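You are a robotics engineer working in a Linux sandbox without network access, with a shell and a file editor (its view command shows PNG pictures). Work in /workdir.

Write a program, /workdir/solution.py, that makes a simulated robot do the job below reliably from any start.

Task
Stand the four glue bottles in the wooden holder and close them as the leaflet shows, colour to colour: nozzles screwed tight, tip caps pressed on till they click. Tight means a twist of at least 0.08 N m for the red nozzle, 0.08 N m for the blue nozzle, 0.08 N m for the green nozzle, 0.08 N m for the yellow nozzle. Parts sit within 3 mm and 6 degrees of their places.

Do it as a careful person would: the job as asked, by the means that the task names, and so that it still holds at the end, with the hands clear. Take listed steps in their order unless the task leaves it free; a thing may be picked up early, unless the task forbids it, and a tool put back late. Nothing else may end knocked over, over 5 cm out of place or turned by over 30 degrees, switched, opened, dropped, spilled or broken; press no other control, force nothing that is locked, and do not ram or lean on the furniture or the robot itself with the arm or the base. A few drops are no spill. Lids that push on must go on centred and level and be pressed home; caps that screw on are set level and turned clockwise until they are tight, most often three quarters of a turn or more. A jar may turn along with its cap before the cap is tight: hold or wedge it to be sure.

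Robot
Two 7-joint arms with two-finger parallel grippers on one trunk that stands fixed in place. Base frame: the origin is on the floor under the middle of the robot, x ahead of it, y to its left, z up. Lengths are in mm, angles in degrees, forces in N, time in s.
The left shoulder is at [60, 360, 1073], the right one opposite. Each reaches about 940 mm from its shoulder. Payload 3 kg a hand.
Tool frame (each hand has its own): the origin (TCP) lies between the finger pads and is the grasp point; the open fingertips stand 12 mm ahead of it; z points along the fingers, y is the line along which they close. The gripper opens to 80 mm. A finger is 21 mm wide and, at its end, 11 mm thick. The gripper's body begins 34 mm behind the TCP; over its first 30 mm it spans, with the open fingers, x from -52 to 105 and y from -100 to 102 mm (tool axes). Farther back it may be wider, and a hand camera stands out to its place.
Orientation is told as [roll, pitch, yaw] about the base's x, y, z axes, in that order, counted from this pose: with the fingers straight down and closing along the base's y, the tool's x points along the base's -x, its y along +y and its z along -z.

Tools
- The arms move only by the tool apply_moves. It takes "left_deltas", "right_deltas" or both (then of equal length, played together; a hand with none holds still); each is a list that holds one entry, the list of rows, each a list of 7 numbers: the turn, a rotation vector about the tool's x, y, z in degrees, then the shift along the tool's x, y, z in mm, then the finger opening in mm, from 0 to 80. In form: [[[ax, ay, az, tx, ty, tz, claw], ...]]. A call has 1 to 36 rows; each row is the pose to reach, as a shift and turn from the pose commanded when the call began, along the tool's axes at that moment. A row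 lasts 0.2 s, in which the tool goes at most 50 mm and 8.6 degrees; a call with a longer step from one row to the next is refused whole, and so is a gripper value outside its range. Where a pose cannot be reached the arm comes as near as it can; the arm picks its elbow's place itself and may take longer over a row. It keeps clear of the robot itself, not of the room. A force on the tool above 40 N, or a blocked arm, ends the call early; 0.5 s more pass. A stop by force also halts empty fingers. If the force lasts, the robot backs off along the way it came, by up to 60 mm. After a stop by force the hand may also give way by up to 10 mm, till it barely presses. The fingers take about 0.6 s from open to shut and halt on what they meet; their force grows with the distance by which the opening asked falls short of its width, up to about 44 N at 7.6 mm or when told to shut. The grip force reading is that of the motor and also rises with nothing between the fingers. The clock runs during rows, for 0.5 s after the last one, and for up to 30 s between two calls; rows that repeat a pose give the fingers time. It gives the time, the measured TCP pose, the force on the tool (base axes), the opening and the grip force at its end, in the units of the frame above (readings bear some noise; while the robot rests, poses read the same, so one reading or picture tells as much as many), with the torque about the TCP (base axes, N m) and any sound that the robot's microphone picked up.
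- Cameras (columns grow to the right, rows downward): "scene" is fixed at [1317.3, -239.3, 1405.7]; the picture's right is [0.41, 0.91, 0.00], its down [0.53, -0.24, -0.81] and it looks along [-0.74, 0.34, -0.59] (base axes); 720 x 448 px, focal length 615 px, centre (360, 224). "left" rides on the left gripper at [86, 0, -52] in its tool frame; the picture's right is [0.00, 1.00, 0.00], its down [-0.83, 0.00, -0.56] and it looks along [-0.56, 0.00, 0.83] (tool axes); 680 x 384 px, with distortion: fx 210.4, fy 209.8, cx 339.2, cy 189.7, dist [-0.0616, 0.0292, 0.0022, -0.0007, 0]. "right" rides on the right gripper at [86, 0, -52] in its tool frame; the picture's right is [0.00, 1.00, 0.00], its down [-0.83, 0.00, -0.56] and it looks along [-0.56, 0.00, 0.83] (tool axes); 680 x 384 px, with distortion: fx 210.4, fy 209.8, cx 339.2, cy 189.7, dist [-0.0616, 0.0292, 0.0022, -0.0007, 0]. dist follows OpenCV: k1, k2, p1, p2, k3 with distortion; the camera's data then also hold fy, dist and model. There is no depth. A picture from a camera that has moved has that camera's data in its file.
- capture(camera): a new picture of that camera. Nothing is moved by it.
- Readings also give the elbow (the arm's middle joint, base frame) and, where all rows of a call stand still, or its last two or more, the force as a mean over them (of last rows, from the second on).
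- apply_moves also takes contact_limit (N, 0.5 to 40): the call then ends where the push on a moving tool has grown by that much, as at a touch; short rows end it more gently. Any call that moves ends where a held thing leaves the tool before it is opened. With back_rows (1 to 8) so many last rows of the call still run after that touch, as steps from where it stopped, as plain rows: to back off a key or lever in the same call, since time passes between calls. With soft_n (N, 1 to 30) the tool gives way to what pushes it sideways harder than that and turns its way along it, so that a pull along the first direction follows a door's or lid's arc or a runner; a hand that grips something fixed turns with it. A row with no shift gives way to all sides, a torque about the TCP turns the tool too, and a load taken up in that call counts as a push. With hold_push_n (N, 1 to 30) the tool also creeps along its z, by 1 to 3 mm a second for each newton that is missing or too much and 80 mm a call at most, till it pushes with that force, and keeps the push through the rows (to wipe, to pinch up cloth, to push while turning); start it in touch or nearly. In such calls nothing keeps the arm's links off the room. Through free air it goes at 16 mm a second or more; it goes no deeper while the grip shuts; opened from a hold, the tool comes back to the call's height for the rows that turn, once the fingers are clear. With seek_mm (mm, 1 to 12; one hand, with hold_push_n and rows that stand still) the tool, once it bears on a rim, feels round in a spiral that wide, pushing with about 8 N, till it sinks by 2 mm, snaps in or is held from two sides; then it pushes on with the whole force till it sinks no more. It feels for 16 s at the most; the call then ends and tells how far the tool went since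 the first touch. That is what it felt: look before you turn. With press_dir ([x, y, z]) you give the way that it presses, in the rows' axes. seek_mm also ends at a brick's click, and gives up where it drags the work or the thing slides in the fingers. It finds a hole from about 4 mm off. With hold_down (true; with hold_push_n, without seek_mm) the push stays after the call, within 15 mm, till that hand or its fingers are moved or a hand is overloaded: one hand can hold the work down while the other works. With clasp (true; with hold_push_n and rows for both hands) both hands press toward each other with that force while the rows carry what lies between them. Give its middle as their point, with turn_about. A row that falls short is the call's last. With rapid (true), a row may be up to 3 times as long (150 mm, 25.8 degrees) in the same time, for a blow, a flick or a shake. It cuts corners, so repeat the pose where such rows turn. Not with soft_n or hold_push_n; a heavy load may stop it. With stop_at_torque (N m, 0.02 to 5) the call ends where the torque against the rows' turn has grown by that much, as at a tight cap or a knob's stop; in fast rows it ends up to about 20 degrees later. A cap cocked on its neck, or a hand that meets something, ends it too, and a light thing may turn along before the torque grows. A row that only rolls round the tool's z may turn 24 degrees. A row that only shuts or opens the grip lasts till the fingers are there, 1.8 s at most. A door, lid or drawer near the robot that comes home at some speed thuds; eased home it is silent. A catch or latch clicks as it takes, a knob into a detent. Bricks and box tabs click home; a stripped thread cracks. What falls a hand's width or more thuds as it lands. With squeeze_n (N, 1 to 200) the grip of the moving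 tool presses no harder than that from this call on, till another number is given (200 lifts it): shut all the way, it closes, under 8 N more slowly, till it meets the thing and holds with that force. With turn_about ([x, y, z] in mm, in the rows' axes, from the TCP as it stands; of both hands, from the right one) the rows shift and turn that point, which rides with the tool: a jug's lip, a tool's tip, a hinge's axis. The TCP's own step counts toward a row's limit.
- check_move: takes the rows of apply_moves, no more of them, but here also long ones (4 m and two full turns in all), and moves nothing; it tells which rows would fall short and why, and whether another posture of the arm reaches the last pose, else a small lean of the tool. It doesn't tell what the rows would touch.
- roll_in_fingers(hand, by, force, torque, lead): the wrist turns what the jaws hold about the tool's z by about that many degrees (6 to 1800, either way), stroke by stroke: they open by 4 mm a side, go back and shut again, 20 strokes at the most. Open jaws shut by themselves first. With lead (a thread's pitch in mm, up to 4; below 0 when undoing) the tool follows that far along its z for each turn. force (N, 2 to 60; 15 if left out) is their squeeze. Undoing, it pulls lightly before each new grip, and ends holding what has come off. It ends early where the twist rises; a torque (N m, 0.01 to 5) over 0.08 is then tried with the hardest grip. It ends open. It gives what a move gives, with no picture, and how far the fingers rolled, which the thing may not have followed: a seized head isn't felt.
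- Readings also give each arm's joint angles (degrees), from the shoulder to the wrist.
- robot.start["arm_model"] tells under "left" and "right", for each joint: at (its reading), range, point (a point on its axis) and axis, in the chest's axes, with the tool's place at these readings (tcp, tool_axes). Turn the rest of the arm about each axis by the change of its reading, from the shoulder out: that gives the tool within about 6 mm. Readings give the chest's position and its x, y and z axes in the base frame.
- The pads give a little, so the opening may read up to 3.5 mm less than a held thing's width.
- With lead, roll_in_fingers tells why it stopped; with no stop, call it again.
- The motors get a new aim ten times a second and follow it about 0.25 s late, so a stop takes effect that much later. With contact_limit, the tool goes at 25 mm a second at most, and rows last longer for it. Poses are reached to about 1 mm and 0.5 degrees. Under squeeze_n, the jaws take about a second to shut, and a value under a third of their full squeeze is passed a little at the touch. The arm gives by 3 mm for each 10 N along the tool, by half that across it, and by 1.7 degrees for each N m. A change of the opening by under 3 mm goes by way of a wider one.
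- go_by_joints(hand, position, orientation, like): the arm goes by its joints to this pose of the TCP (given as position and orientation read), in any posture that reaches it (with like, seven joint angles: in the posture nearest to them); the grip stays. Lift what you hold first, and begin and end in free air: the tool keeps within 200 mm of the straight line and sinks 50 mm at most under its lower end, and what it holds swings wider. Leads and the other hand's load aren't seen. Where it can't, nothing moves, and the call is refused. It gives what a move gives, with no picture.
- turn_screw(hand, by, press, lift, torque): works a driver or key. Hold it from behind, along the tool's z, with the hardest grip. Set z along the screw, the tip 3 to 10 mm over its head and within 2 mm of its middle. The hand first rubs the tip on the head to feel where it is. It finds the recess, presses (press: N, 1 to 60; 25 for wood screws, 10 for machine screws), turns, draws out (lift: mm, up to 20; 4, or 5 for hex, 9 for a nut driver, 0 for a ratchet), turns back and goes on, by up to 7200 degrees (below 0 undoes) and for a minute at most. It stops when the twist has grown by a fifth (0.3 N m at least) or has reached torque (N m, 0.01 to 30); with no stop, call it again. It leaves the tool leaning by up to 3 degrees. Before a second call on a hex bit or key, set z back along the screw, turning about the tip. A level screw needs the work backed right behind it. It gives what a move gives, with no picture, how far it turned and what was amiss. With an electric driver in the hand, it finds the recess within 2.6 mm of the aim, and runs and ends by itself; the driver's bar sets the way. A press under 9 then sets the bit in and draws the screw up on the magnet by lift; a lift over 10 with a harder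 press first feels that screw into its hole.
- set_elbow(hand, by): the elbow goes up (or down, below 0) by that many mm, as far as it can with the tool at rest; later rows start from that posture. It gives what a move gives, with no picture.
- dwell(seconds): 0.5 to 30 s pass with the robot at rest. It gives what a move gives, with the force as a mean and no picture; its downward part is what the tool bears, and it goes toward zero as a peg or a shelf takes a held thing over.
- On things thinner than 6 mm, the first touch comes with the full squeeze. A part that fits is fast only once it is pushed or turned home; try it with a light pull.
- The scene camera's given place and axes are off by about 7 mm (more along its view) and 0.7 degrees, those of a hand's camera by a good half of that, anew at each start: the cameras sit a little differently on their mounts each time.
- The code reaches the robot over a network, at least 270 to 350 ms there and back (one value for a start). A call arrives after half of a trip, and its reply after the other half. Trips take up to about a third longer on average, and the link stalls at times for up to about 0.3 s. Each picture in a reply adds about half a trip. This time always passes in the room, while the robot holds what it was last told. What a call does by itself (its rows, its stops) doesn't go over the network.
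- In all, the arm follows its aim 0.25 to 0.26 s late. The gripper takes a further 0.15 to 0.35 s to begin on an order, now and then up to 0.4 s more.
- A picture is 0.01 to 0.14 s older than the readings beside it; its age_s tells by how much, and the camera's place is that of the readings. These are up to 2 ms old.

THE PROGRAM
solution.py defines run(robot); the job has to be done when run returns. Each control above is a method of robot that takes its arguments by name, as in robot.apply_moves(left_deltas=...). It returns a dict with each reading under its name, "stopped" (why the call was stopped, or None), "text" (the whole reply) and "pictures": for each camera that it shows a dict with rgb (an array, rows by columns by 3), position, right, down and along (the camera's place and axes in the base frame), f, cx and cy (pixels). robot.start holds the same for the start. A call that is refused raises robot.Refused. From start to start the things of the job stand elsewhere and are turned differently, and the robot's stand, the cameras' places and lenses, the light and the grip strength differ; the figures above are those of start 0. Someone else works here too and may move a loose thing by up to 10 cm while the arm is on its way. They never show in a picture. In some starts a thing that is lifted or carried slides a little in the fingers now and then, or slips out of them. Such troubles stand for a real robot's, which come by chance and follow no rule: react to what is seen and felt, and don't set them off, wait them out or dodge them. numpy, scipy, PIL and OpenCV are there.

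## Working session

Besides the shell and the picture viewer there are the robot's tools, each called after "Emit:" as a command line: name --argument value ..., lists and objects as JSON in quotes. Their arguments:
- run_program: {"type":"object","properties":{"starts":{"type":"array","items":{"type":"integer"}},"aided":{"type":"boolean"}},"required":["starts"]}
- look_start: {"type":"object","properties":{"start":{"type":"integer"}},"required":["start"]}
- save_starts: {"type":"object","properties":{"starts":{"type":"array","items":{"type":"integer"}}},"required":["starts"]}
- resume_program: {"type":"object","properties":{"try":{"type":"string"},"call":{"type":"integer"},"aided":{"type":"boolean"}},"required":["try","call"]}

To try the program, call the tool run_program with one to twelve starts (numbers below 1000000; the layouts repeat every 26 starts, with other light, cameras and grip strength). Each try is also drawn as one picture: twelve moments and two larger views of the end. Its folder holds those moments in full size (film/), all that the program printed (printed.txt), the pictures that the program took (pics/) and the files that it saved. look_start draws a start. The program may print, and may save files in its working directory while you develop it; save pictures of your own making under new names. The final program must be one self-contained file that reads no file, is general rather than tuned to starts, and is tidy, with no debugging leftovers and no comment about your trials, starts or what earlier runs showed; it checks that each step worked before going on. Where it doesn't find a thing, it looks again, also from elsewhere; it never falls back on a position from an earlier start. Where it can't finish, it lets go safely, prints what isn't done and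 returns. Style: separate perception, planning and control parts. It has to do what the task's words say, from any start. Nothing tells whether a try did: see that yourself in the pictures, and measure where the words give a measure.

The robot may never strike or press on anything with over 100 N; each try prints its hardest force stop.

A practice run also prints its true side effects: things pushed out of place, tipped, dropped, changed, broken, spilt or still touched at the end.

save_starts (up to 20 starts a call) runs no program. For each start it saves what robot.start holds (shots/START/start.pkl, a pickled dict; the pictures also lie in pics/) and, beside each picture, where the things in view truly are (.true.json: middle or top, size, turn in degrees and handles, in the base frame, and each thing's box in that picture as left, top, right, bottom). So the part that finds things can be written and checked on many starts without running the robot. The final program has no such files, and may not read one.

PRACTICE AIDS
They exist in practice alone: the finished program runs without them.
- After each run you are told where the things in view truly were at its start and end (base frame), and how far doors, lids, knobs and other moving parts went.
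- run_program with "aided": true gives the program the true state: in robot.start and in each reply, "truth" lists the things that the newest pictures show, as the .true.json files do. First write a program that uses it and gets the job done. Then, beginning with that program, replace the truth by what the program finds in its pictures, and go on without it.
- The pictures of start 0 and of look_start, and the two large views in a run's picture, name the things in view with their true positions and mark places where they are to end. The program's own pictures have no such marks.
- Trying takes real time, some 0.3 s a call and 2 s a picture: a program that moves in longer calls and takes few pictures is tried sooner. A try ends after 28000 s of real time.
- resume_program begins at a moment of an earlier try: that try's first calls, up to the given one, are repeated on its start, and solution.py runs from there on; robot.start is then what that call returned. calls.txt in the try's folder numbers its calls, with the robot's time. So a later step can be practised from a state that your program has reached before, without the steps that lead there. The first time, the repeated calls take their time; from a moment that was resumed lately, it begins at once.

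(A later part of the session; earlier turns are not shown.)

View /workdir/runs/024_start6/film.png

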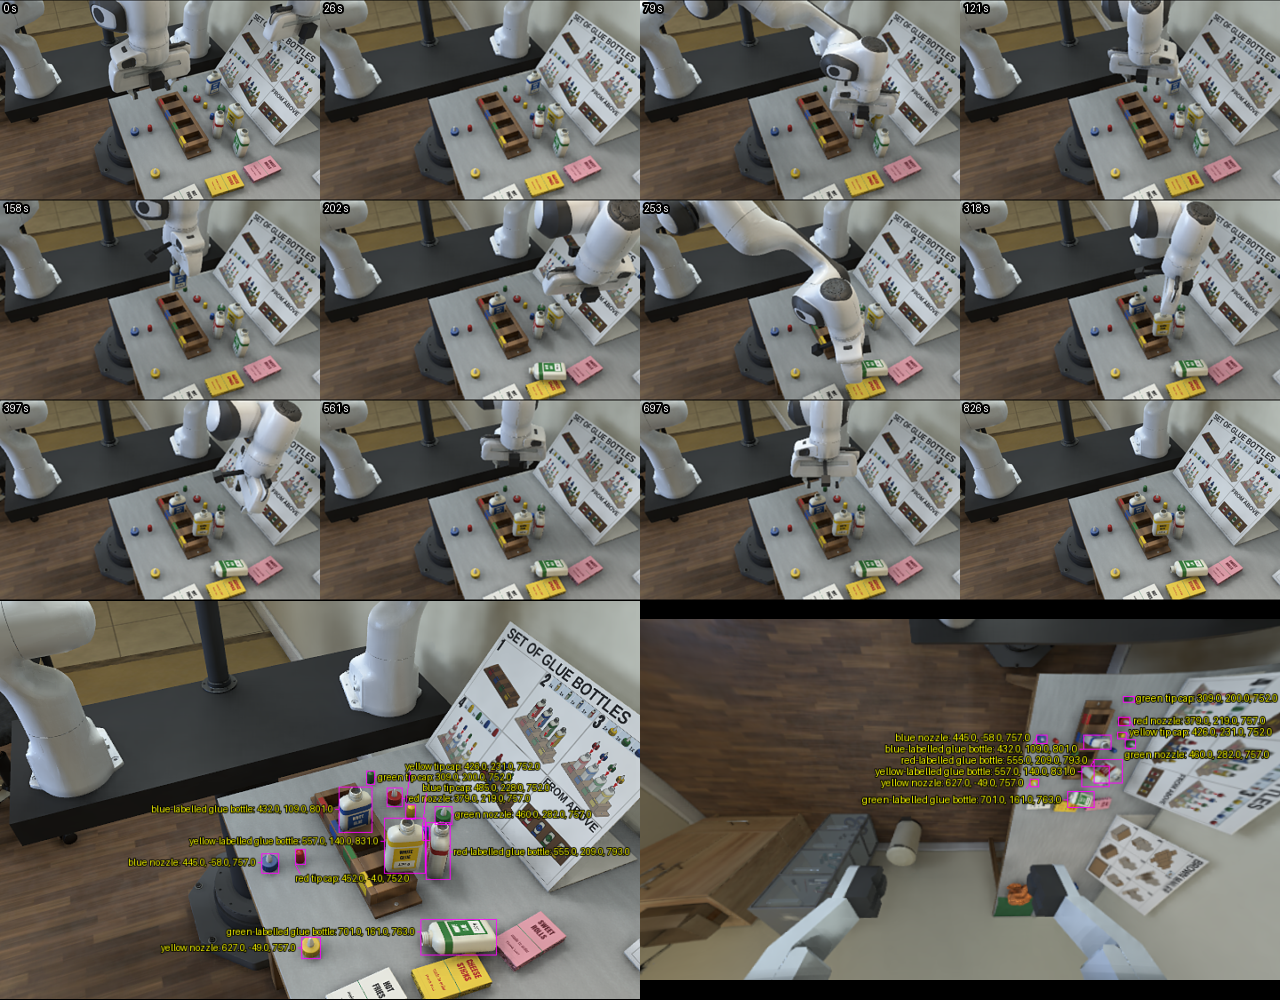

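```bash
cd /workdir; ls; ls dev src runs; cat dev/build.sh; cat dev/show.sh; wc -l src/*; nproc; free -g
```

```text
dev
pics
runs
shots
solution.py
src
start0
dev:
b_board.py
b_find.py
b_hand.py
b_hand2.py
ba.py
build.sh
cam.py
col.py
hfit.py
lib0.py
load.py
m1.py
m2.py
mem.py
mont.py
mount.py
p1.py
p10.py
p11.py
p12.py
p13.py
p14.py
p15.py
p16.py
p17.py
p18.py
p19.py
p2.py
p20.py
p21.py
p22.py
p3.py
p4.py
p5.py
p6.py
p7.py
p8.py
p9.py
q1.py
q2.py
q3.py
q4.py
q5.py
q6.py
replay.py
show.sh
stat.py
stat2.py
t1.py
x_drop.py
x_hand.py
x_log.py
x_model.py
x_only_survey.py
x_probe.py
x_probe2.py
x_reach.py
x_survey.py

runs:
004_start0
005_start0
006_start0
007_start0
008_start0
009_start0
010_start0
011_start0
011_start4
011_start6
012_start0
013_start5
014_start5
015_start1
015_start13
015_start5
015_start8
016_start14
016_start15
016_start16
016_start17
016_start18
016_start19
016_start20
016_start21
016_start22
016_start23
016_start24
016_start5
017_start14
017_start15
017_start16
017_start17
017_start18
017_start19
017_start20
017_start21
017_start24
017_start5
018_start5
019_start5
020_start5
021_start15
022_start26
022_start28
022_start29
022_start30
022_start32
022_start33
022_start35
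022_start36
022_start37
022_start38
023_start0
023_start1
023_start15
023_start16
023_start19
023_start21
023_start24
023_start25
023_start4
023_start8
024_start10
024_start11
024_start12
024_start13
024_start2
024_start3
024_start5
024_start6
024_start7
024_start9

src:
a_base.py
b_view.py
c_edges.py
d_holder.py
e_shapes.py
f_search.py
g_room.py
h_kin.py
i_plan.py
j_agenda.py
k_arm.py
m_skills.py
z_job.py
#!/bin/bash
cd /workdir; cat src/*.py "$@" > solution.py; python3 -c "import ast;ast.parse(open('/workdir/solution.py').read())"
#!/bin/bash
# show.sh run from to : compact log
awk -v a=${2:-0} -v b=${3:-99999} '{n=substr($1,2)+0} n>=a && n<=b' /workdir/runs/$1/log.txt | grep -v "  look \|  settle \|  jaws \|4.00\? 0.00 0.00 ->\| 6.0 12.0 ->\|find_on_seat.*False\|is_seated\|roll text\|1.20 0.00 -> \|480.0 -> " | sed 's/  */ /g; s/stopped in row/row/; s/the commanded pose is now the measured one//' | cut -c1-${4:-200}
  176 src/a_base.py
  136 src/b_view.py
  117 src/c_edges.py
  132 src/d_holder.py
  143 src/e_shapes.py
   78 src/f_search.py
  241 src/g_room.py
  111 src/h_kin.py
  298 src/i_plan.py
   58 src/j_agenda.py
  149 src/k_arm.py
  366 src/m_skills.py
   30 src/z_job.py
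 2035 total
2
               total        used        free      shared  buff/cache   available
Mem:               3           0           3           0           0           3
Swap:              0           0           0
```

```bash
cd /workdir; cat src/a_base.py src/b_view.py src/c_edges.py
```

```text
"""Stands four glue bottles in their holder, screws on the nozzles and presses on the tip caps.

The file has five parts: sizes and geometry, perception, planning, control, and the job that joins them.
Lengths are in mm, angles in degrees, forces in N.
"""
import itertools
from contextlib import suppress
from dataclasses import dataclass, field
from functools import cached_property, lru_cache
from operator import itemgetter

import cv2
import numpy as np
from scipy.sparse.csgraph import connected_components
from scipy.spatial import ConvexHull
from scipy.spatial.distance import cdist
from scipy.spatial.transform import Rotation

# ======================================================================================================================
# Sizes and geometry
# ======================================================================================================================

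HANDS = ("left", "right")
COLOURS = ("red", "blue", "green", "yellow")

# The holder's frame lies on the table under its middle: x along the pockets, the colour marks on the -y rail.
HOLDER_SIZE = np.array([254.4, 85.0, 37.8])
HOLDER_PLATE = np.array([302.0, 85.0, 8.0])
POCKET_SIZE = np.array([32.4, 59.4])
POCKET_X = 64.0 * (np.arange(4) - 1.5)
MARK_Y = (-41.2, -31.2)

FINGERTIP = 12.0
UP = np.array([0.0, 0.0, 1.0])
TOOL_DOWN = np.diag([-1.0, 1.0, -1.0])
FIRST = itemgetter(0)


def turn(axis, degrees):
    return Rotation.from_euler(axis, degrees, degrees=True).as_matrix()


def wrap(angle, period=360.0):
    return (angle + period / 2) % period - period / 2


def heading(vector):
    return float(np.degrees(np.arctan2(vector[1], vector[0])))


def unit(vectors):
    return vectors / np.maximum(np.linalg.norm(vectors, axis=-1, keepdims=True), 1e-9)


def circle(radius, count):
    angles = np.linspace(0, 2 * np.pi, count, endpoint=False)
    return radius * np.c_[np.cos(angles), np.sin(angles), np.zeros(count)]


def ramp(values, zero, one):
    return np.clip((values - zero) / (one - zero), 0.0, 1.0)


@dataclass(frozen=True, eq=False)
class Frame:
    """A place and a set of axes."""
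    p: np.ndarray
    R: np.ndarray

    @staticmethod
    def upright(x, y, z, yaw=0.0):
        return Frame(np.array([x, y, z], float), turn("z", yaw))

    @staticmethod
    def step(change):
        """The frame of a shift (three numbers) and a rotation vector (three more)."""
        return Frame(np.array(change[:3], float), cv2.Rodrigues(np.radians(np.array(change[3:6], float)))[0])

    def __matmul__(self, other):
        return Frame(self.p + self.R @ other.p, self.R @ other.R)

    def __call__(self, points):
        return np.asarray(points, float) @ self.R.T + self.p

    @property
    def inverse(self):
        return Frame(-self.R.T @ self.p, self.R.T)

    @property
    def change(self):
        return np.r_[self.p, Rotation.from_matrix(self.R).as_rotvec(degrees=True)]

    @property
    def yaw(self):
        return heading(self.R[:, 0])

    @property
    def lean(self):
        """The angle between the frame's z and the vertical."""
        return float(np.degrees(np.arccos(np.clip(self.R[2, 2], -1.0, 1.0))))

    def shifted(self, by):
        return Frame(self.p + by, self.R)


@dataclass(frozen=True, eq=False)
class HandPose:
    """A tool pose with a level closing line: yaw about the vertical, then tilt about the closing line."""
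    p: np.ndarray
    yaw: float
    tilt: float = 0.0

    @cached_property
    def frame(self):
        return Frame(np.asarray(self.p, float), turn("z", self.yaw) @ TOOL_DOWN @ turn("y", self.tilt))

    @staticmethod
    def nearest(frame):
        yaw = heading(frame.R[:, 1]) - 90.0
        rest = (turn("z", yaw) @ TOOL_DOWN).T @ frame.R
        return HandPose(frame.p, yaw, float(np.degrees(np.arctan2(rest[0, 2], rest[2, 2]))))

    def shifted(self, by):
        return HandPose(self.p + by, self.yaw, self.tilt)

    def at_height(self, z):
        return self.shifted((z - self.p[2]) * UP)

    def towards(self, other, share):
        return HandPose(self.p + share * (other.p - self.p), self.yaw + share * (other.yaw - self.yaw),
                        self.tilt + share * (other.tilt - self.tilt))


@dataclass(frozen=True, eq=False)
class Solid:
    """A convex body: its corners, and the outward normals and offsets of its faces."""
    corners: np.ndarray
    normals: np.ndarray
    offsets: np.ndarray

    @staticmethod
    def around(corners):
        planes = np.unique(ConvexHull(corners).equations.round(3), axis=0)
        return Solid(np.array(corners, float), planes[:, :3], planes[:, 3])

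    @staticmethod
    def box(low, high):
        return Solid.around(list(itertools.product(*zip(low, high))))

    def at(self, frame):
        normals = self.normals @ frame.R.T
        return Solid(frame(self.corners), normals, self.offsets - normals @ frame.p)

    def down_to(self, level):
        """The solid together with all that lies under it."""
        return Solid.around(np.vstack([self.corners, self.corners * (1, 1, 0) + level * UP]))

    def distance(self, points):
        """How far the points are outside at the least; negative inside."""
        return ((self.normals @ points.T).T + self.offsets).max(-1)

    def hides(self, points, eye, margin):
        """Whether the solid, grown by the margin, holds each point or stands between it and the eye."""
        outside = points @ self.normals.T + self.offsets - margin
        rate = (eye - points) @ self.normals.T
        crossing = -outside / np.where(np.abs(rate) < 1e-9, 1e-9, rate)
        return (np.where(rate <= -1e-9, crossing, 0.0).max(1, initial=0.0)
                < np.where(rate > -1e-9, crossing, 1.0).min(1, initial=1.0))


def finger_solids(opening):
    """Convex pieces of the two fingers in the tool's frame."""
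    sections = [(FINGERTIP, 9.0, 0.0, 11.0), (-6.0, 9.5, 0.0, 15.0), (-20.0, 10.5, 6.0, 23.0), (-36.0, 10.5, 0.0, 26.5)]
    rings = [np.array([(x, opening / 2 + y, z) for x in (-half, half) for y in (inner, outer)])
             for z, half, inner, outer in sections]
    return [Solid.around(np.vstack(pair) * (1, side, 1)) for pair in zip(rings, rings[1:]) for side in (-1, 1)]

# ======================================================================================================================
# Perception: cameras and pictures
# ======================================================================================================================

# Hue, the hue distances at which membership is full and nil, and the saturations at which it is nil and full.
HUES = {"red": (0, 9, 15, 0.30, 0.42), "blue": (222, 15, 25, 0.26, 0.38), "green": (130, 28, 42, 0.16, 0.27),
        "yellow": (50, 9, 15, 0.32, 0.45), "wood": (25, 9, 15, 0.12, 0.22)}
# Mixes of red, green and blue that fall where a surface of that kind ends.
CHANNELS = {"red": (1.0, -1.0, 0.0), "blue": (-0.8, -0.2, 1.0), "green": (-0.9, 1.0, -0.1),
            "yellow": (0.2, 0.8, -1.0), "wood": (1.0, 0.0, -1.0), "dark": (-0.5, -0.35, -0.15),
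            "any": (0.0, 0.0, 0.0)}


def white_balanced(rgb):
    """Scales red and blue so that the commonest near-grey of the brighter half becomes grey."""
    pixels = cv2.GaussianBlur(rgb, (0, 0), 1.0)[::4, ::4].reshape(-1, 3).astype(np.float32) + 1
    brightness = pixels.mean(1)
    pixels = pixels[(brightness >= np.percentile(brightness, 40)) & (pixels.min(1) < 250)]
    tint, cast = np.log(pixels[:, [0, 2]] / pixels[:, [1]]), np.zeros(2)
    for spread in (0.2, 0.12, 0.08, 0.06):
        weight = np.exp(-((tint - cast) ** 2).sum(1) / (2 * spread ** 2))
        cast = np.clip(weight @ tint / (weight.sum() + 1e-9), -0.2, 0.2)
    return (rgb * np.exp([-cast[0], 0.0, -cast[1]]) / 255).astype(np.float32)


def packed(values, kind=np.uint8):
    """Values of at most 1 as an image of whole numbers, which takes little memory."""
    return (np.clip(values, -1.0, 1.0) * np.iinfo(kind).max).round().astype(kind)


def sample(image, uv, method=cv2.INTER_LINEAR):
    """The packed image's values at any array of pixel positions; zero outside."""
    flat = np.clip(uv.reshape(-1, 2), -9, 9999).astype(np.float32)
    count, width = len(flat), 1024
    grid = np.zeros((count // width + 1, width, 2), np.float32)
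    grid.reshape(-1, 2)[:count] = flat
    values = cv2.remap(image, grid, None, method) / np.float32(np.iinfo(image.dtype).max)
    return values.reshape((-1,) + image.shape[2:])[:count].reshape(uv.shape[:-1] + image.shape[2:])


class Mount:
    """Where a camera sits on its hand: the place that the robot gives for it, and the error of that place."""

    def __init__(self, picture, tool):
        axes = np.array([picture["right"], picture["down"], picture["along"]], float).T
        self.given = tool.inverse @ Frame(np.array(picture["position"], float), Rotation.from_matrix(axes).as_matrix())
        self.error = Frame.step(np.zeros(6))


class View:
    """One picture, with the pose and the opening of the hand that took it."""

    def __init__(self, picture, mount, tool, opening):
        self.mount, self.tool, self.opening = mount, tool, opening
        self.focal = np.array([picture["f"], picture.get("fy", picture["f"])], float)
        self.centre = np.array([picture["cx"], picture["cy"]], float) - 0.5
        self.distortion = np.array(picture.get("dist", np.zeros(5)), float)
        self.rgb = np.ascontiguousarray(picture["rgb"])

    @property
    def camera(self):
        return self.tool @ self.mount.given @ self.mount.error

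    def project(self, points, camera=None):
        camera = camera or self.camera
        local = (points - camera.p) @ camera.R
        depth = np.maximum(local[..., 2], 1e-3)
        x, y = np.clip(local[..., 0] / depth, -4, 4), np.clip(local[..., 1] / depth, -4, 4)
        k1, k2, p1, p2, k3 = self.distortion
        r2 = x * x + y * y
        radial = 1 + r2 * (k1 + r2 * (k2 + r2 * k3))
        bent = np.stack([x * radial + 2 * p1 * x * y + p2 * (r2 + 2 * x * x),
                         y * radial + 2 * p2 * x * y + p1 * (r2 + 2 * y * y)], -1)
        return bent * self.focal + self.centre

    def rays(self, uv):
        lens = np.array([[self.focal[0], 0, self.centre[0]], [0, self.focal[1], self.centre[1]], [0, 0, 1]])
        flat = cv2.undistortPointsIter(np.array(uv, float).reshape(-1, 1, 2), lens, self.distortion, None, None,
                                       (cv2.TERM_CRITERIA_COUNT, 20, 0)).reshape(-1, 2)
        return unit(np.c_[flat, np.ones(len(flat))] @ self.camera.R.T)

    def smoothed(self):
        return cv2.GaussianBlur(white_balanced(self.rgb), (0, 0), 0.6)

    @cached_property
    def colour(self):
        """For each colour, how much each pixel belongs to it; under "bright", how bright it is."""
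        hue, saturation, value = cv2.split(cv2.cvtColor(self.smoothed(), cv2.COLOR_RGB2HSV))
        maps = {name: packed(ramp(np.abs(wrap(hue - middle)), nil, full) * ramp(saturation, pale, rich)
                             * ramp(value, 0.04, 0.08)) for name, (middle, full, nil, pale, rich) in HUES.items()}
        return {**maps, "bright": packed(value)}

    @cached_property
    def slopes(self):
        smooth = self.smoothed()
        return [packed(cv2.Scharr(smooth, -1, dx, 1 - dx, scale=1 / 32), np.int16) for dx in (1, 0)]

    def blobs(self, colour, mask=255):
        """The middles of the patches of one colour."""
        _, _, stats, middles = cv2.connectedComponentsWithStats(((self.colour[colour] & mask) > 127).astype(np.uint8))
        return middles[1:][stats[1:, cv2.CC_STAT_AREA] >= 6]

    @cached_property
    def fingers(self):
        return [solid.at(self.tool) for solid in finger_solids(self.opening)]

    @cached_property
    def frame_mask(self):
        """Set but for the picture's border and the strip that the palm takes up."""
        palm = self.project(self.tool(np.linspace((21.0, -100.0, -34.0), (21.0, 100.0, -34.0), 21)))
        mask = np.zeros(self.rgb.shape[:2], np.uint8)
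        mask[3:min(int(palm[:, 1].min()), len(mask) - 3), 3:-3] = 255
        return mask

    @cached_property
    def open_mask(self):
        """Set where the picture shows neither the palm nor the fingers and the shade close to them."""
        return self.without(self.frame_mask, [solid.corners for solid in self.fingers])

    def without(self, mask, bodies):
        """The mask, cleared in and just round the outlines of these sets of points."""
        mask = mask.copy()
        for points in bodies:
            if ((points - self.camera.p) @ self.camera.R[:, 2]).min() > 5:
                outline = cv2.convexHull(self.project(points).round().astype(np.int32))
                cv2.fillConvexPoly(mask, outline, 0)
                cv2.polylines(mask, [outline], True, 0, 3)
        return mask

    def shows(self, points, solids=()):
        """Which of these points are in the picture, clear of the hand and not behind the solids."""
        shown = sample(self.open_mask, self.project(points)) > 0.99
        for solid in solids:
            shown[shown] = ~solid.hides(points[shown], self.camera.p, 0.8)
        return shown

# ======================================================================================================================
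# Perception: fitting models to edges
# ======================================================================================================================

@dataclass
class Edges:
    """Points on a model's edges, the edges' directions, the ways out of the surface, and the channel of each."""
    points: np.ndarray
    along: np.ndarray
    outward: np.ndarray
    channel: np.ndarray

    @staticmethod
    def of(points, along, outward, channel):
        points = np.asarray(points, float).reshape(-1, 3)
        return Edges(points, *(np.broadcast_to(np.asarray(v, float), points.shape) for v in (along, outward, channel)))

    @staticmethod
    def line(start, end, outward, channel, count):
        start, end = np.array(start, float), np.array(end, float)
        share = np.linspace(0.15, 0.85, count)[:, None]
        return Edges.of(start + share * (end - start), unit(end - start), outward, channel)

    @staticmethod
    def join(pieces):
        return Edges(*(np.vstack([getattr(piece, name) for piece in pieces])
                       for name in ("points", "along", "outward", "channel")))

    def __getitem__(self, chosen):
        return Edges(self.points[chosen], self.along[chosen], self.outward[chosen], self.channel[chosen])


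@dataclass
class Trace:
    """Where the edges of a model were found in one picture."""
    view: View
    points: np.ndarray
    found: np.ndarray
    normals: np.ndarray
    weights: np.ndarray
    sought: int

    def misses(self, frame, camera=None):
        """The distances in pixels, across the edges, between the model at this frame and what was found."""
        return ((self.view.project(frame(self.points), camera) - self.found) * self.normals).sum(1)


def trace_edges(view, model, frame, reach, solids=()):
    """Looks for each edge point of the model within reach (pixels) of where it is expected."""
    edges = model.edges(frame.inverse(view.camera.p))
    uv = view.project(frame(edges.points))
    spaced = np.unique(np.floor(uv / 2) @ (1.0, 1e4), return_index=True)[1]
    shown = spaced[view.shows(frame(edges.points[spaced]), solids)]
    edges, uv = edges[shown], uv[shown]
    along = unit(view.project(frame(edges.points + 0.05 * edges.along)) - uv)
    normals = along[:, ::-1] * (1, -1)
    outward = view.project(frame(edges.points + 0.05 * edges.outward)) - uv
    normals *= np.where((normals * outward).sum(1) < 0, -1, 1)[:, None]
    steps = np.arange(-reach - 0.5, reach + 0.51, 0.5)
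    probes = uv[:, None] + steps[:, None] * normals[:, None]
    slope = sum(sample(image, probes, cv2.INTER_CUBIC) * normals[:, None, [k]] for k, image in enumerate(view.slopes))
    response = np.where(edges.channel.any(1)[:, None], -(slope * edges.channel[:, None]).sum(2),
                        np.linalg.norm(slope, axis=2) * 0.6)
    before, middle, after = response[:, :-2], response[:, 1:-1], response[:, 2:]
    peaks = np.where((middle >= before) & (middle > after), middle, 0.0)
    rows = np.arange(len(uv))
    best = (peaks * np.exp(-0.5 * (steps[1:-1] / reach) ** 2)).argmax(1)
    a, b, c = before[rows, best], middle[rows, best], after[rows, best]
    offset = steps[1:-1][best] + 0.25 * (a - c) / np.minimum(a - 2 * b + c, -1e-9)
    weights = ramp(peaks[rows, best], 0.008, 0.035)
    good = weights > 0
    return Trace(view, edges.points[good], (uv + offset[:, None] * normals)[good], normals[good], weights[good],
                 len(uv))


def solve_robustly(misses, weights, spread, scale, start=None):
    """The parameters that make the misses small; spread is how far each parameter may be expected to stray."""
    values = np.zeros(len(spread)) if start is None else np.array(start, float)
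    for _ in range(5):
        now = misses(values)
        slopes = np.stack([(misses(values + 0.01 * e) - now) / 0.01 for e in np.eye(len(values))], 1)
        trust = weights / (1 + (now / scale) ** 2) / 0.5 ** 2
        stiffness = slopes.T @ (slopes * trust[:, None]) + np.diag(spread ** -2.0)
        values = values - np.linalg.solve(stiffness, slopes.T @ (trust * now) + values / spread ** 2)
    return values


@dataclass
class Fit:
    """A fitted pose and the share of the visible edges that agree with it."""
    frame: Frame
    agreement: float
    traces: list


def fit_model(model, frame, views, spread, solids=(), reaches=(4.0, 2.5, 1.5), pivot=None):
    """Moves the model onto its edges in the views. spread limits its shifts and turns along the pivot's axes."""
    spread, pivot = np.array(spread, float), pivot or frame
    free, local = spread > 0, pivot.inverse @ frame

    def placed(values):
        change = np.zeros(6)
        change[free] = values
        return pivot @ Frame.step(change) @ local

    def misses(values):
        moved = placed(values)
        return np.concatenate([trace.misses(moved) for trace in traces])

    values = np.zeros(free.sum())
    for reach in reaches:
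        traces = [trace_edges(view, model, placed(values), reach, solids) for view in views]
        weights = np.concatenate([trace.weights for trace in traces])
        values = solve_robustly(misses, weights, spread[free], 0.3 * reach, values)
    agreement = (np.abs(misses(values)) < 0.8).sum() / max(sum(trace.sought for trace in traces), 12)
    return Fit(placed(values), float(agreement), traces)
```

```bash
cd /workdir; cat src/d_holder.py src/e_shapes.py
```

```text
# ======================================================================================================================
# Perception: the holder, and the cameras' mounts
# ======================================================================================================================

@dataclass
class Holder:
    frame: Frame
    order: tuple

    @property
    def table(self):
        return float(self.frame.p[2])

    def pocket(self, colour):
        """The frame of a bottle that stands in the pocket of this colour."""
        return self.frame @ Frame.upright(POCKET_X[self.order.index(colour)], 0.0, HOLDER_PLATE[2], 90.0)

    def mark(self, colour):
        """The corners of the colour mark beside a pocket."""
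        xs = POCKET_X[self.order.index(colour)] + POCKET_SIZE[0] * np.array([-0.5, 0.5])
        return self.frame(list(itertools.product(xs, MARK_Y, HOLDER_SIZE[2:])))

    @property
    def solids(self):
        return [Solid.box(size * (-0.5, -0.5, 0), size * (0.5, 0.5, 1)).at(self.frame)
                for size in (HOLDER_SIZE, HOLDER_PLATE)]

    def edges(self, eye):
        """The edges of the pockets' mouths and of the colour marks, and the top's outline against the table."""
        (length, width, top), (short, long) = HOLDER_SIZE * (0.5, 0.5, 1), POCKET_SIZE / 2
        pieces = []
        for x, colour in zip(POCKET_X, self.order):
            pieces.append(Edges.line((x - short, long, top), (x + short, long, top), (0, 1, 0), CHANNELS["dark"], 5))
            for side in (-1, 1):
                at = x + side * short
                pieces.append(Edges.line((at, -long, top), (at, long, top), (side, 0, 0), CHANNELS["dark"], 8))
                pieces.append(Edges.line((at, MARK_Y[0], top), (at, MARK_Y[1], top), (side, 0, 0), CHANNELS[colour], 2))
            pieces.append(Edges.line((x - short, MARK_Y[1], top), (x + short, MARK_Y[1], top), (0, 1, 0),
                                     CHANNELS[colour], 4))
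        for x in (POCKET_X[:-1] + POCKET_X[1:]) / 2:
            for side in (-1, 1):
                if side * eye[1] < width - 10:
                    pieces.append(Edges.line((x - short, side * width, top), (x + short, side * width, top),
                                             (0, side, 0), CHANNELS["wood"], 5))
        return Edges.join(pieces)


def holder_guesses(view):
    """Poses (x, y, z, yaw) that put two of the holder's marks on two coloured patches of the picture."""
    patches = [(colour, uv) for colour in COLOURS for uv in view.blobs(colour)]
    if len(patches) < 2:
        return np.zeros((0, 4))
    rays = view.rays([uv for _, uv in patches])
    names = np.array([colour for colour, _ in patches])[rays[:, 2] < -0.25]
    rays = rays[rays[:, 2] < -0.25]
    spread = rays[:, :2] / -rays[:, 2:]
    first, second = np.nonzero(names[:, None] != names)
    gap = spread[second] - spread[first]
    guesses = []
    for i, j in ((0, 3), (0, 2), (1, 3)):
        drop = (POCKET_X[j] - POCKET_X[i]) / np.maximum(np.linalg.norm(gap, axis=1), 1e-6)
        along = unit(gap)
        middle = (view.camera.p[:2] + drop[:, None] * spread[first] - POCKET_X[i] * along
                  - np.mean(MARK_Y) * along[:, ::-1] * (-1, 1))
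        guesses.append(np.c_[middle, view.camera.p[2] - drop - HOLDER_SIZE[2],
                             np.degrees(np.arctan2(along[:, 1], along[:, 0]))])
    guesses = np.vstack(guesses)
    return guesses[(np.abs(guesses[:, 2] - 750) < 150) & (np.linalg.norm(guesses[:, :2], axis=1) < 1100)]


def spot_holder(view):
    """The likeliest holder in one picture, as a fit, or None."""
    guesses = holder_guesses(view)
    if not len(guesses):
        return None
    cos, sin = (f(np.radians(guesses[:, 3:])) for f in (np.cos, np.sin))

    def read(image, xs, ys):
        x, y = (grid.ravel() for grid in np.meshgrid(xs, ys, indexing="ij"))
        points = np.stack([cos * x - sin * y, sin * x + cos * y, 0 * cos * x + HOLDER_SIZE[2]], -1)
        return sample(image, view.project(points + guesses[:, None, :3]))

    walls, rail = POCKET_X[:-1] + 32, [np.mean(MARK_Y)]
    marks = np.stack([read(view.colour[colour], (POCKET_X[:, None] + (-9, 0, 9)).ravel(), rail)
                      .reshape(-1, 4, 3).mean(2) for colour in COLOURS], 2)
    orders = np.array(list(itertools.permutations(range(4))))
    match = marks[:, np.arange(4), orders].mean(2)
    wood = np.c_[read(view.colour["wood"], walls, (-36, -15, 15)), read(view.colour["wood"], POCKET_X, [36])].mean(1)
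    value = view.colour["bright"]
    hollow = ramp(read(value, POCKET_X, (-15, 15)).mean(1) / (read(value, walls, (-15, 15)).mean(1) + 1e-3), 1.0, 0.6)
    score = match.max(1) * wood * (0.3 + 0.7 * hollow)
    best = None
    for k in np.argsort(-score)[:3]:
        if score[k] > 0.12:
            holder = Holder(Frame.upright(*guesses[k]), tuple(COLOURS[c] for c in orders[match[k].argmax()]))
            fit = fit_model(holder, holder.frame, [view], (30, 30, 30, 0.3, 0.3, 10), (), (7.0, 5.0, 3.0, 2.0, 1.5))
            if fit.agreement > 0.45 and (best is None or fit.agreement > best[1].agreement):
                best = Holder(fit.frame, holder.order), fit
    return best


def calibrate(views):
    """Finds the holder, if it shows, together with the cameras' true mounts, from pictures at different hand poses."""
    spotted = [found for found in map(spot_holder, views) if found]
    if not spotted:
        return None
    holder = max(spotted, key=lambda found: found[1].agreement)[0]
    middle = np.median([found.frame.p for found, _ in spotted], axis=0)
    holder = Holder(Frame.upright(*middle, holder.frame.yaw), holder.order)
    traces = [fit.traces[0] for found, fit in spotted if np.linalg.norm(found.frame.p - middle) < 40]
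    mounts = list(dict.fromkeys(view.mount for view in views))
    spread = np.r_[30.0, 30.0, 30.0, 5.0, np.tile([4.0, 4.0, 4.0, 0.5, 0.5, 0.5], len(mounts))]
    origin = holder.frame

    def unpack(values):
        for mount, change in zip(mounts, values[4:].reshape(-1, 6)):
            mount.error = Frame.step(change)
        return origin @ Frame.upright(*values[:4])

    def misses(values):
        frame = unpack(values)
        return np.concatenate([trace.misses(frame) for trace in traces])

    values = None
    for scale, reach in ((4.0, 0), (1.0, 2.5), (0.6, 1.5), (0.4, 0)):
        values = solve_robustly(misses, np.concatenate([trace.weights for trace in traces]), spread, scale, values)
        holder = Holder(unpack(values), holder.order)
        if reach:
            traces = [trace_edges(view, holder, holder.frame, reach) for view in views]
    return holder



# ======================================================================================================================
# Perception: the shapes of the parts
# ======================================================================================================================

class Shape:
    """A part as a mesh of rings round its z axis, from the foot up, with some faces painted in its colour."""

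    def __init__(self, kind, levels, spacing, painted, pieces):
        self.kind = kind
        coarse = np.array([np.c_[outline, np.full(len(outline), z)] for z, outline in levels])
        self.size = np.ptp(coarse, axis=(0, 1))
        self.solids = [Solid.around(coarse[list(piece), ::2].reshape(-1, 3)) for piece in pieces]
        rings = [coarse[0] * (1e-3, 1e-3, 1), coarse[0]]
        for low, high in zip(coarse, coarse[1:]):
            rings += list(np.linspace(low, high, int(np.linalg.norm(high - low, axis=1).mean() / spacing) + 2)[1:])
        rings = np.array(rings + [coarse[-1] * (1e-3, 1e-3, 1)])
        beside = np.roll(rings, -1, axis=1)
        across = np.cross(beside[1:] - rings[:-1], rings[1:] - beside[:-1]).reshape(-1, 3)
        self.middles = (rings[:-1] + rings[1:] + beside[:-1] + beside[1:]).reshape(-1, 3) / 4
        self.normals, self.areas = unit(across), np.linalg.norm(across, axis=1) / 2
        self.paint = painted(self.middles)
        self.middle = self.middles[self.paint].mean(0)
        faces = np.arange(len(self.areas)).reshape(-1, rings.shape[1])
        starts = np.vstack([rings[1:-1].reshape(-1, 3), beside[:-1].reshape(-1, 3)])
        ends = np.vstack([beside[1:-1].reshape(-1, 3), beside[1:].reshape(-1, 3)])
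        self.seams, self.seam_ways = (starts + ends) / 2, unit(ends - starts)
        self.seam_faces = (np.r_[faces[:-1].ravel(), faces.ravel()],
                           np.r_[faces[1:].ravel(), np.roll(faces, -1, axis=1).ravel()])

    def edges(self, eye, colour):
        """The outline and the borders of the paint, as seen from the eye."""
        facing = (unit(eye - self.middles) * self.normals).sum(1)
        first, second = self.seam_faces
        outline = (facing[first] > 0) != (facing[second] > 0)
        border = (np.minimum(facing[first], facing[second]) > 0.2) & (self.paint[first] != self.paint[second])
        inner = np.where(np.where(outline, facing[first] > 0, self.paint[first]), first, second)
        outward = np.where(outline[:, None], self.normals[first] + self.normals[second],
                           self.seams - self.middles[inner])
        edges = Edges(self.seams, self.seam_ways, unit(outward), self.paint[inner, None] * np.array(CHANNELS[colour]))
        edges = edges[outline | border]
        for solid in self.solids:
            edges = edges[~solid.hides(edges.points, eye, -0.5)]
        return edges

    @cached_property
    def template(self):
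        """Points, normals and kinds: 0 on the paint, 1 on the bare surface, 2 just off the paint's outline."""
        chance = np.random.default_rng(0)
        chosen = [chance.choice(np.nonzero(group)[0], count, p=self.areas[group] / self.areas[group].sum())
                  for group, count in ((self.paint, 70), (~self.paint, 30)) if group.any()]
        faces = np.concatenate(chosen)
        ways = unit(chance.normal(size=(70, 3)))
        paint = self.middles[self.paint]
        halo = paint[(ways @ paint.T).argmax(1)] + 4.0 * ways
        return (np.vstack([self.middles[faces], halo]), np.vstack([self.normals[faces], ways]),
                np.r_[~self.paint[faces], np.full(len(halo), 2)])


def round_shape(kind, profile, painted_up_to, pieces):
    levels = [(z, circle(radius, 32)[:, :2]) for z, radius in profile]
    return Shape(kind, levels, 3.0, lambda points: points[:, 2] <= painted_up_to, pieces)


def bottle_shape():
    half, power = np.array([28.5, 14.8]), 4.45
    label, panel, band = (20.0, 10.0, 62.1), (16.6, 15.0, 30.7), (29.0, 66.2, 77.8)
    xs = np.r_[half[0] * np.cos(np.radians([0, 2, 8, 17, 28, 40, 52])) ** (2 / power), label[0], panel[0], 11.5, 5.5]
    quarter = np.c_[xs, half[1] * np.maximum(1 - (xs / half[0]) ** power, 0) ** (1 / power)]
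    side = np.vstack([quarter, (0.0, half[1]), quarter[:0:-1] * (-1, 1)])
    body = np.vstack([side, -side])
    neck = unit(body / half)
    levels = [(0.0, body * (1 - 4.0 / half)), (1.2, body * (1 - 1.2 / half))]
    levels += [(z, body) for z in (4.0, label[1], *panel[1:], label[2], *band[1:], 81.0)]
    levels += [(81.0 + 9.3 * np.sin(a), np.cos(a) * body + (1 - np.cos(a)) * 12.4 * neck) for a in np.radians([30, 60, 90])]
    levels += [(94.6, 12.4 * neck), (94.7, 10.2 * neck), (106.0, 10.2 * neck)]

    def painted(points):
        x, z = np.abs(points[:, 0]), points[:, 2]
        within = [(x < reach) & (z > low) & (z < high) for reach, low, high in (label, panel, band)]
        return within[0] & ~within[1] | within[2]

    return Shape("bottle", levels, 7.0, painted, [(0, 2, 9, 11, 12), (14, 15)])


BOTTLE = bottle_shape()
NOZZLE = round_shape("nozzle", [(0.0, 14.35), (14.45, 14.3), (14.46, 5.2), (22.0, 5.05), (34.0, 1.7)], 14.46,
                     [(0, 1), (2, 3, 4)])
CAP = round_shape("tip cap", [(0.0, 8.25), (14.0, 8.05), (22.4, 6.6), (24.7, 3.9)], 25.0, [(0, 1, 2, 3)])
SHAPES = (BOTTLE, NOZZLE, CAP)

# How each shape can lie when it has fallen over, as turns from upright.
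FALLEN = {BOTTLE: (("x", 90), ("y", 90), ("x", 65), ("x", 110)), NOZZLE: (("y", 90), ("y", 123)),
          CAP: (("y", 90), ("y", 180))}
# Heights of a part's foot over the foot of what it goes on: at the first touch of a miss, set on, and home.
RIM = {BOTTLE: 30.0, NOZZLE: 106.0, CAP: 34.0}
SET = {BOTTLE: 0.0, NOZZLE: 102.0, CAP: 16.0}
HOME = {BOTTLE: 0.0, NOZZLE: 96.0, CAP: 15.0}
THREAD_LEAD = 3.0
NECK_WIDTH = 22.0


def resting(shape, axes, level):
    """The frame of the shape with these axes that just touches the level."""
    return Frame((level - (shape.seams @ axes.T)[:, 2].min()) * UP, axes)


@dataclass(eq=False)
class Part:
    """One of the things to put together: where it is, if that is known, and how the work on it has gone."""
    shape: Shape
    colour: str
    frame: Frame = None
    last_place: np.ndarray = None
    placed: bool = False
    done: bool = False
    setbacks: int = 0
    failed_grasps: list = field(default_factory=list)

    def __str__(self):
        return f"{self.colour} {self.shape.kind}"

    def edges(self, eye):
        return self.shape.edges(eye, self.colour)

    @property
    def solids(self):
        return [solid.at(self.frame) for solid in self.shape.solids] if self.frame else []

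    @property
    def stage(self):
        """The number of parts under it in a finished bottle."""
        return SHAPES.index(self.shape)

    @property
    def fallen(self):
        return self.frame is not None and self.frame.lean > 12

    def forget(self, place=None):
        """Notes that the part is no longer where it was; it was last at this place, if one is given."""
        self.last_place = self.frame.p if place is None else place
        self.frame, self.placed, self.done = None, False, False
```

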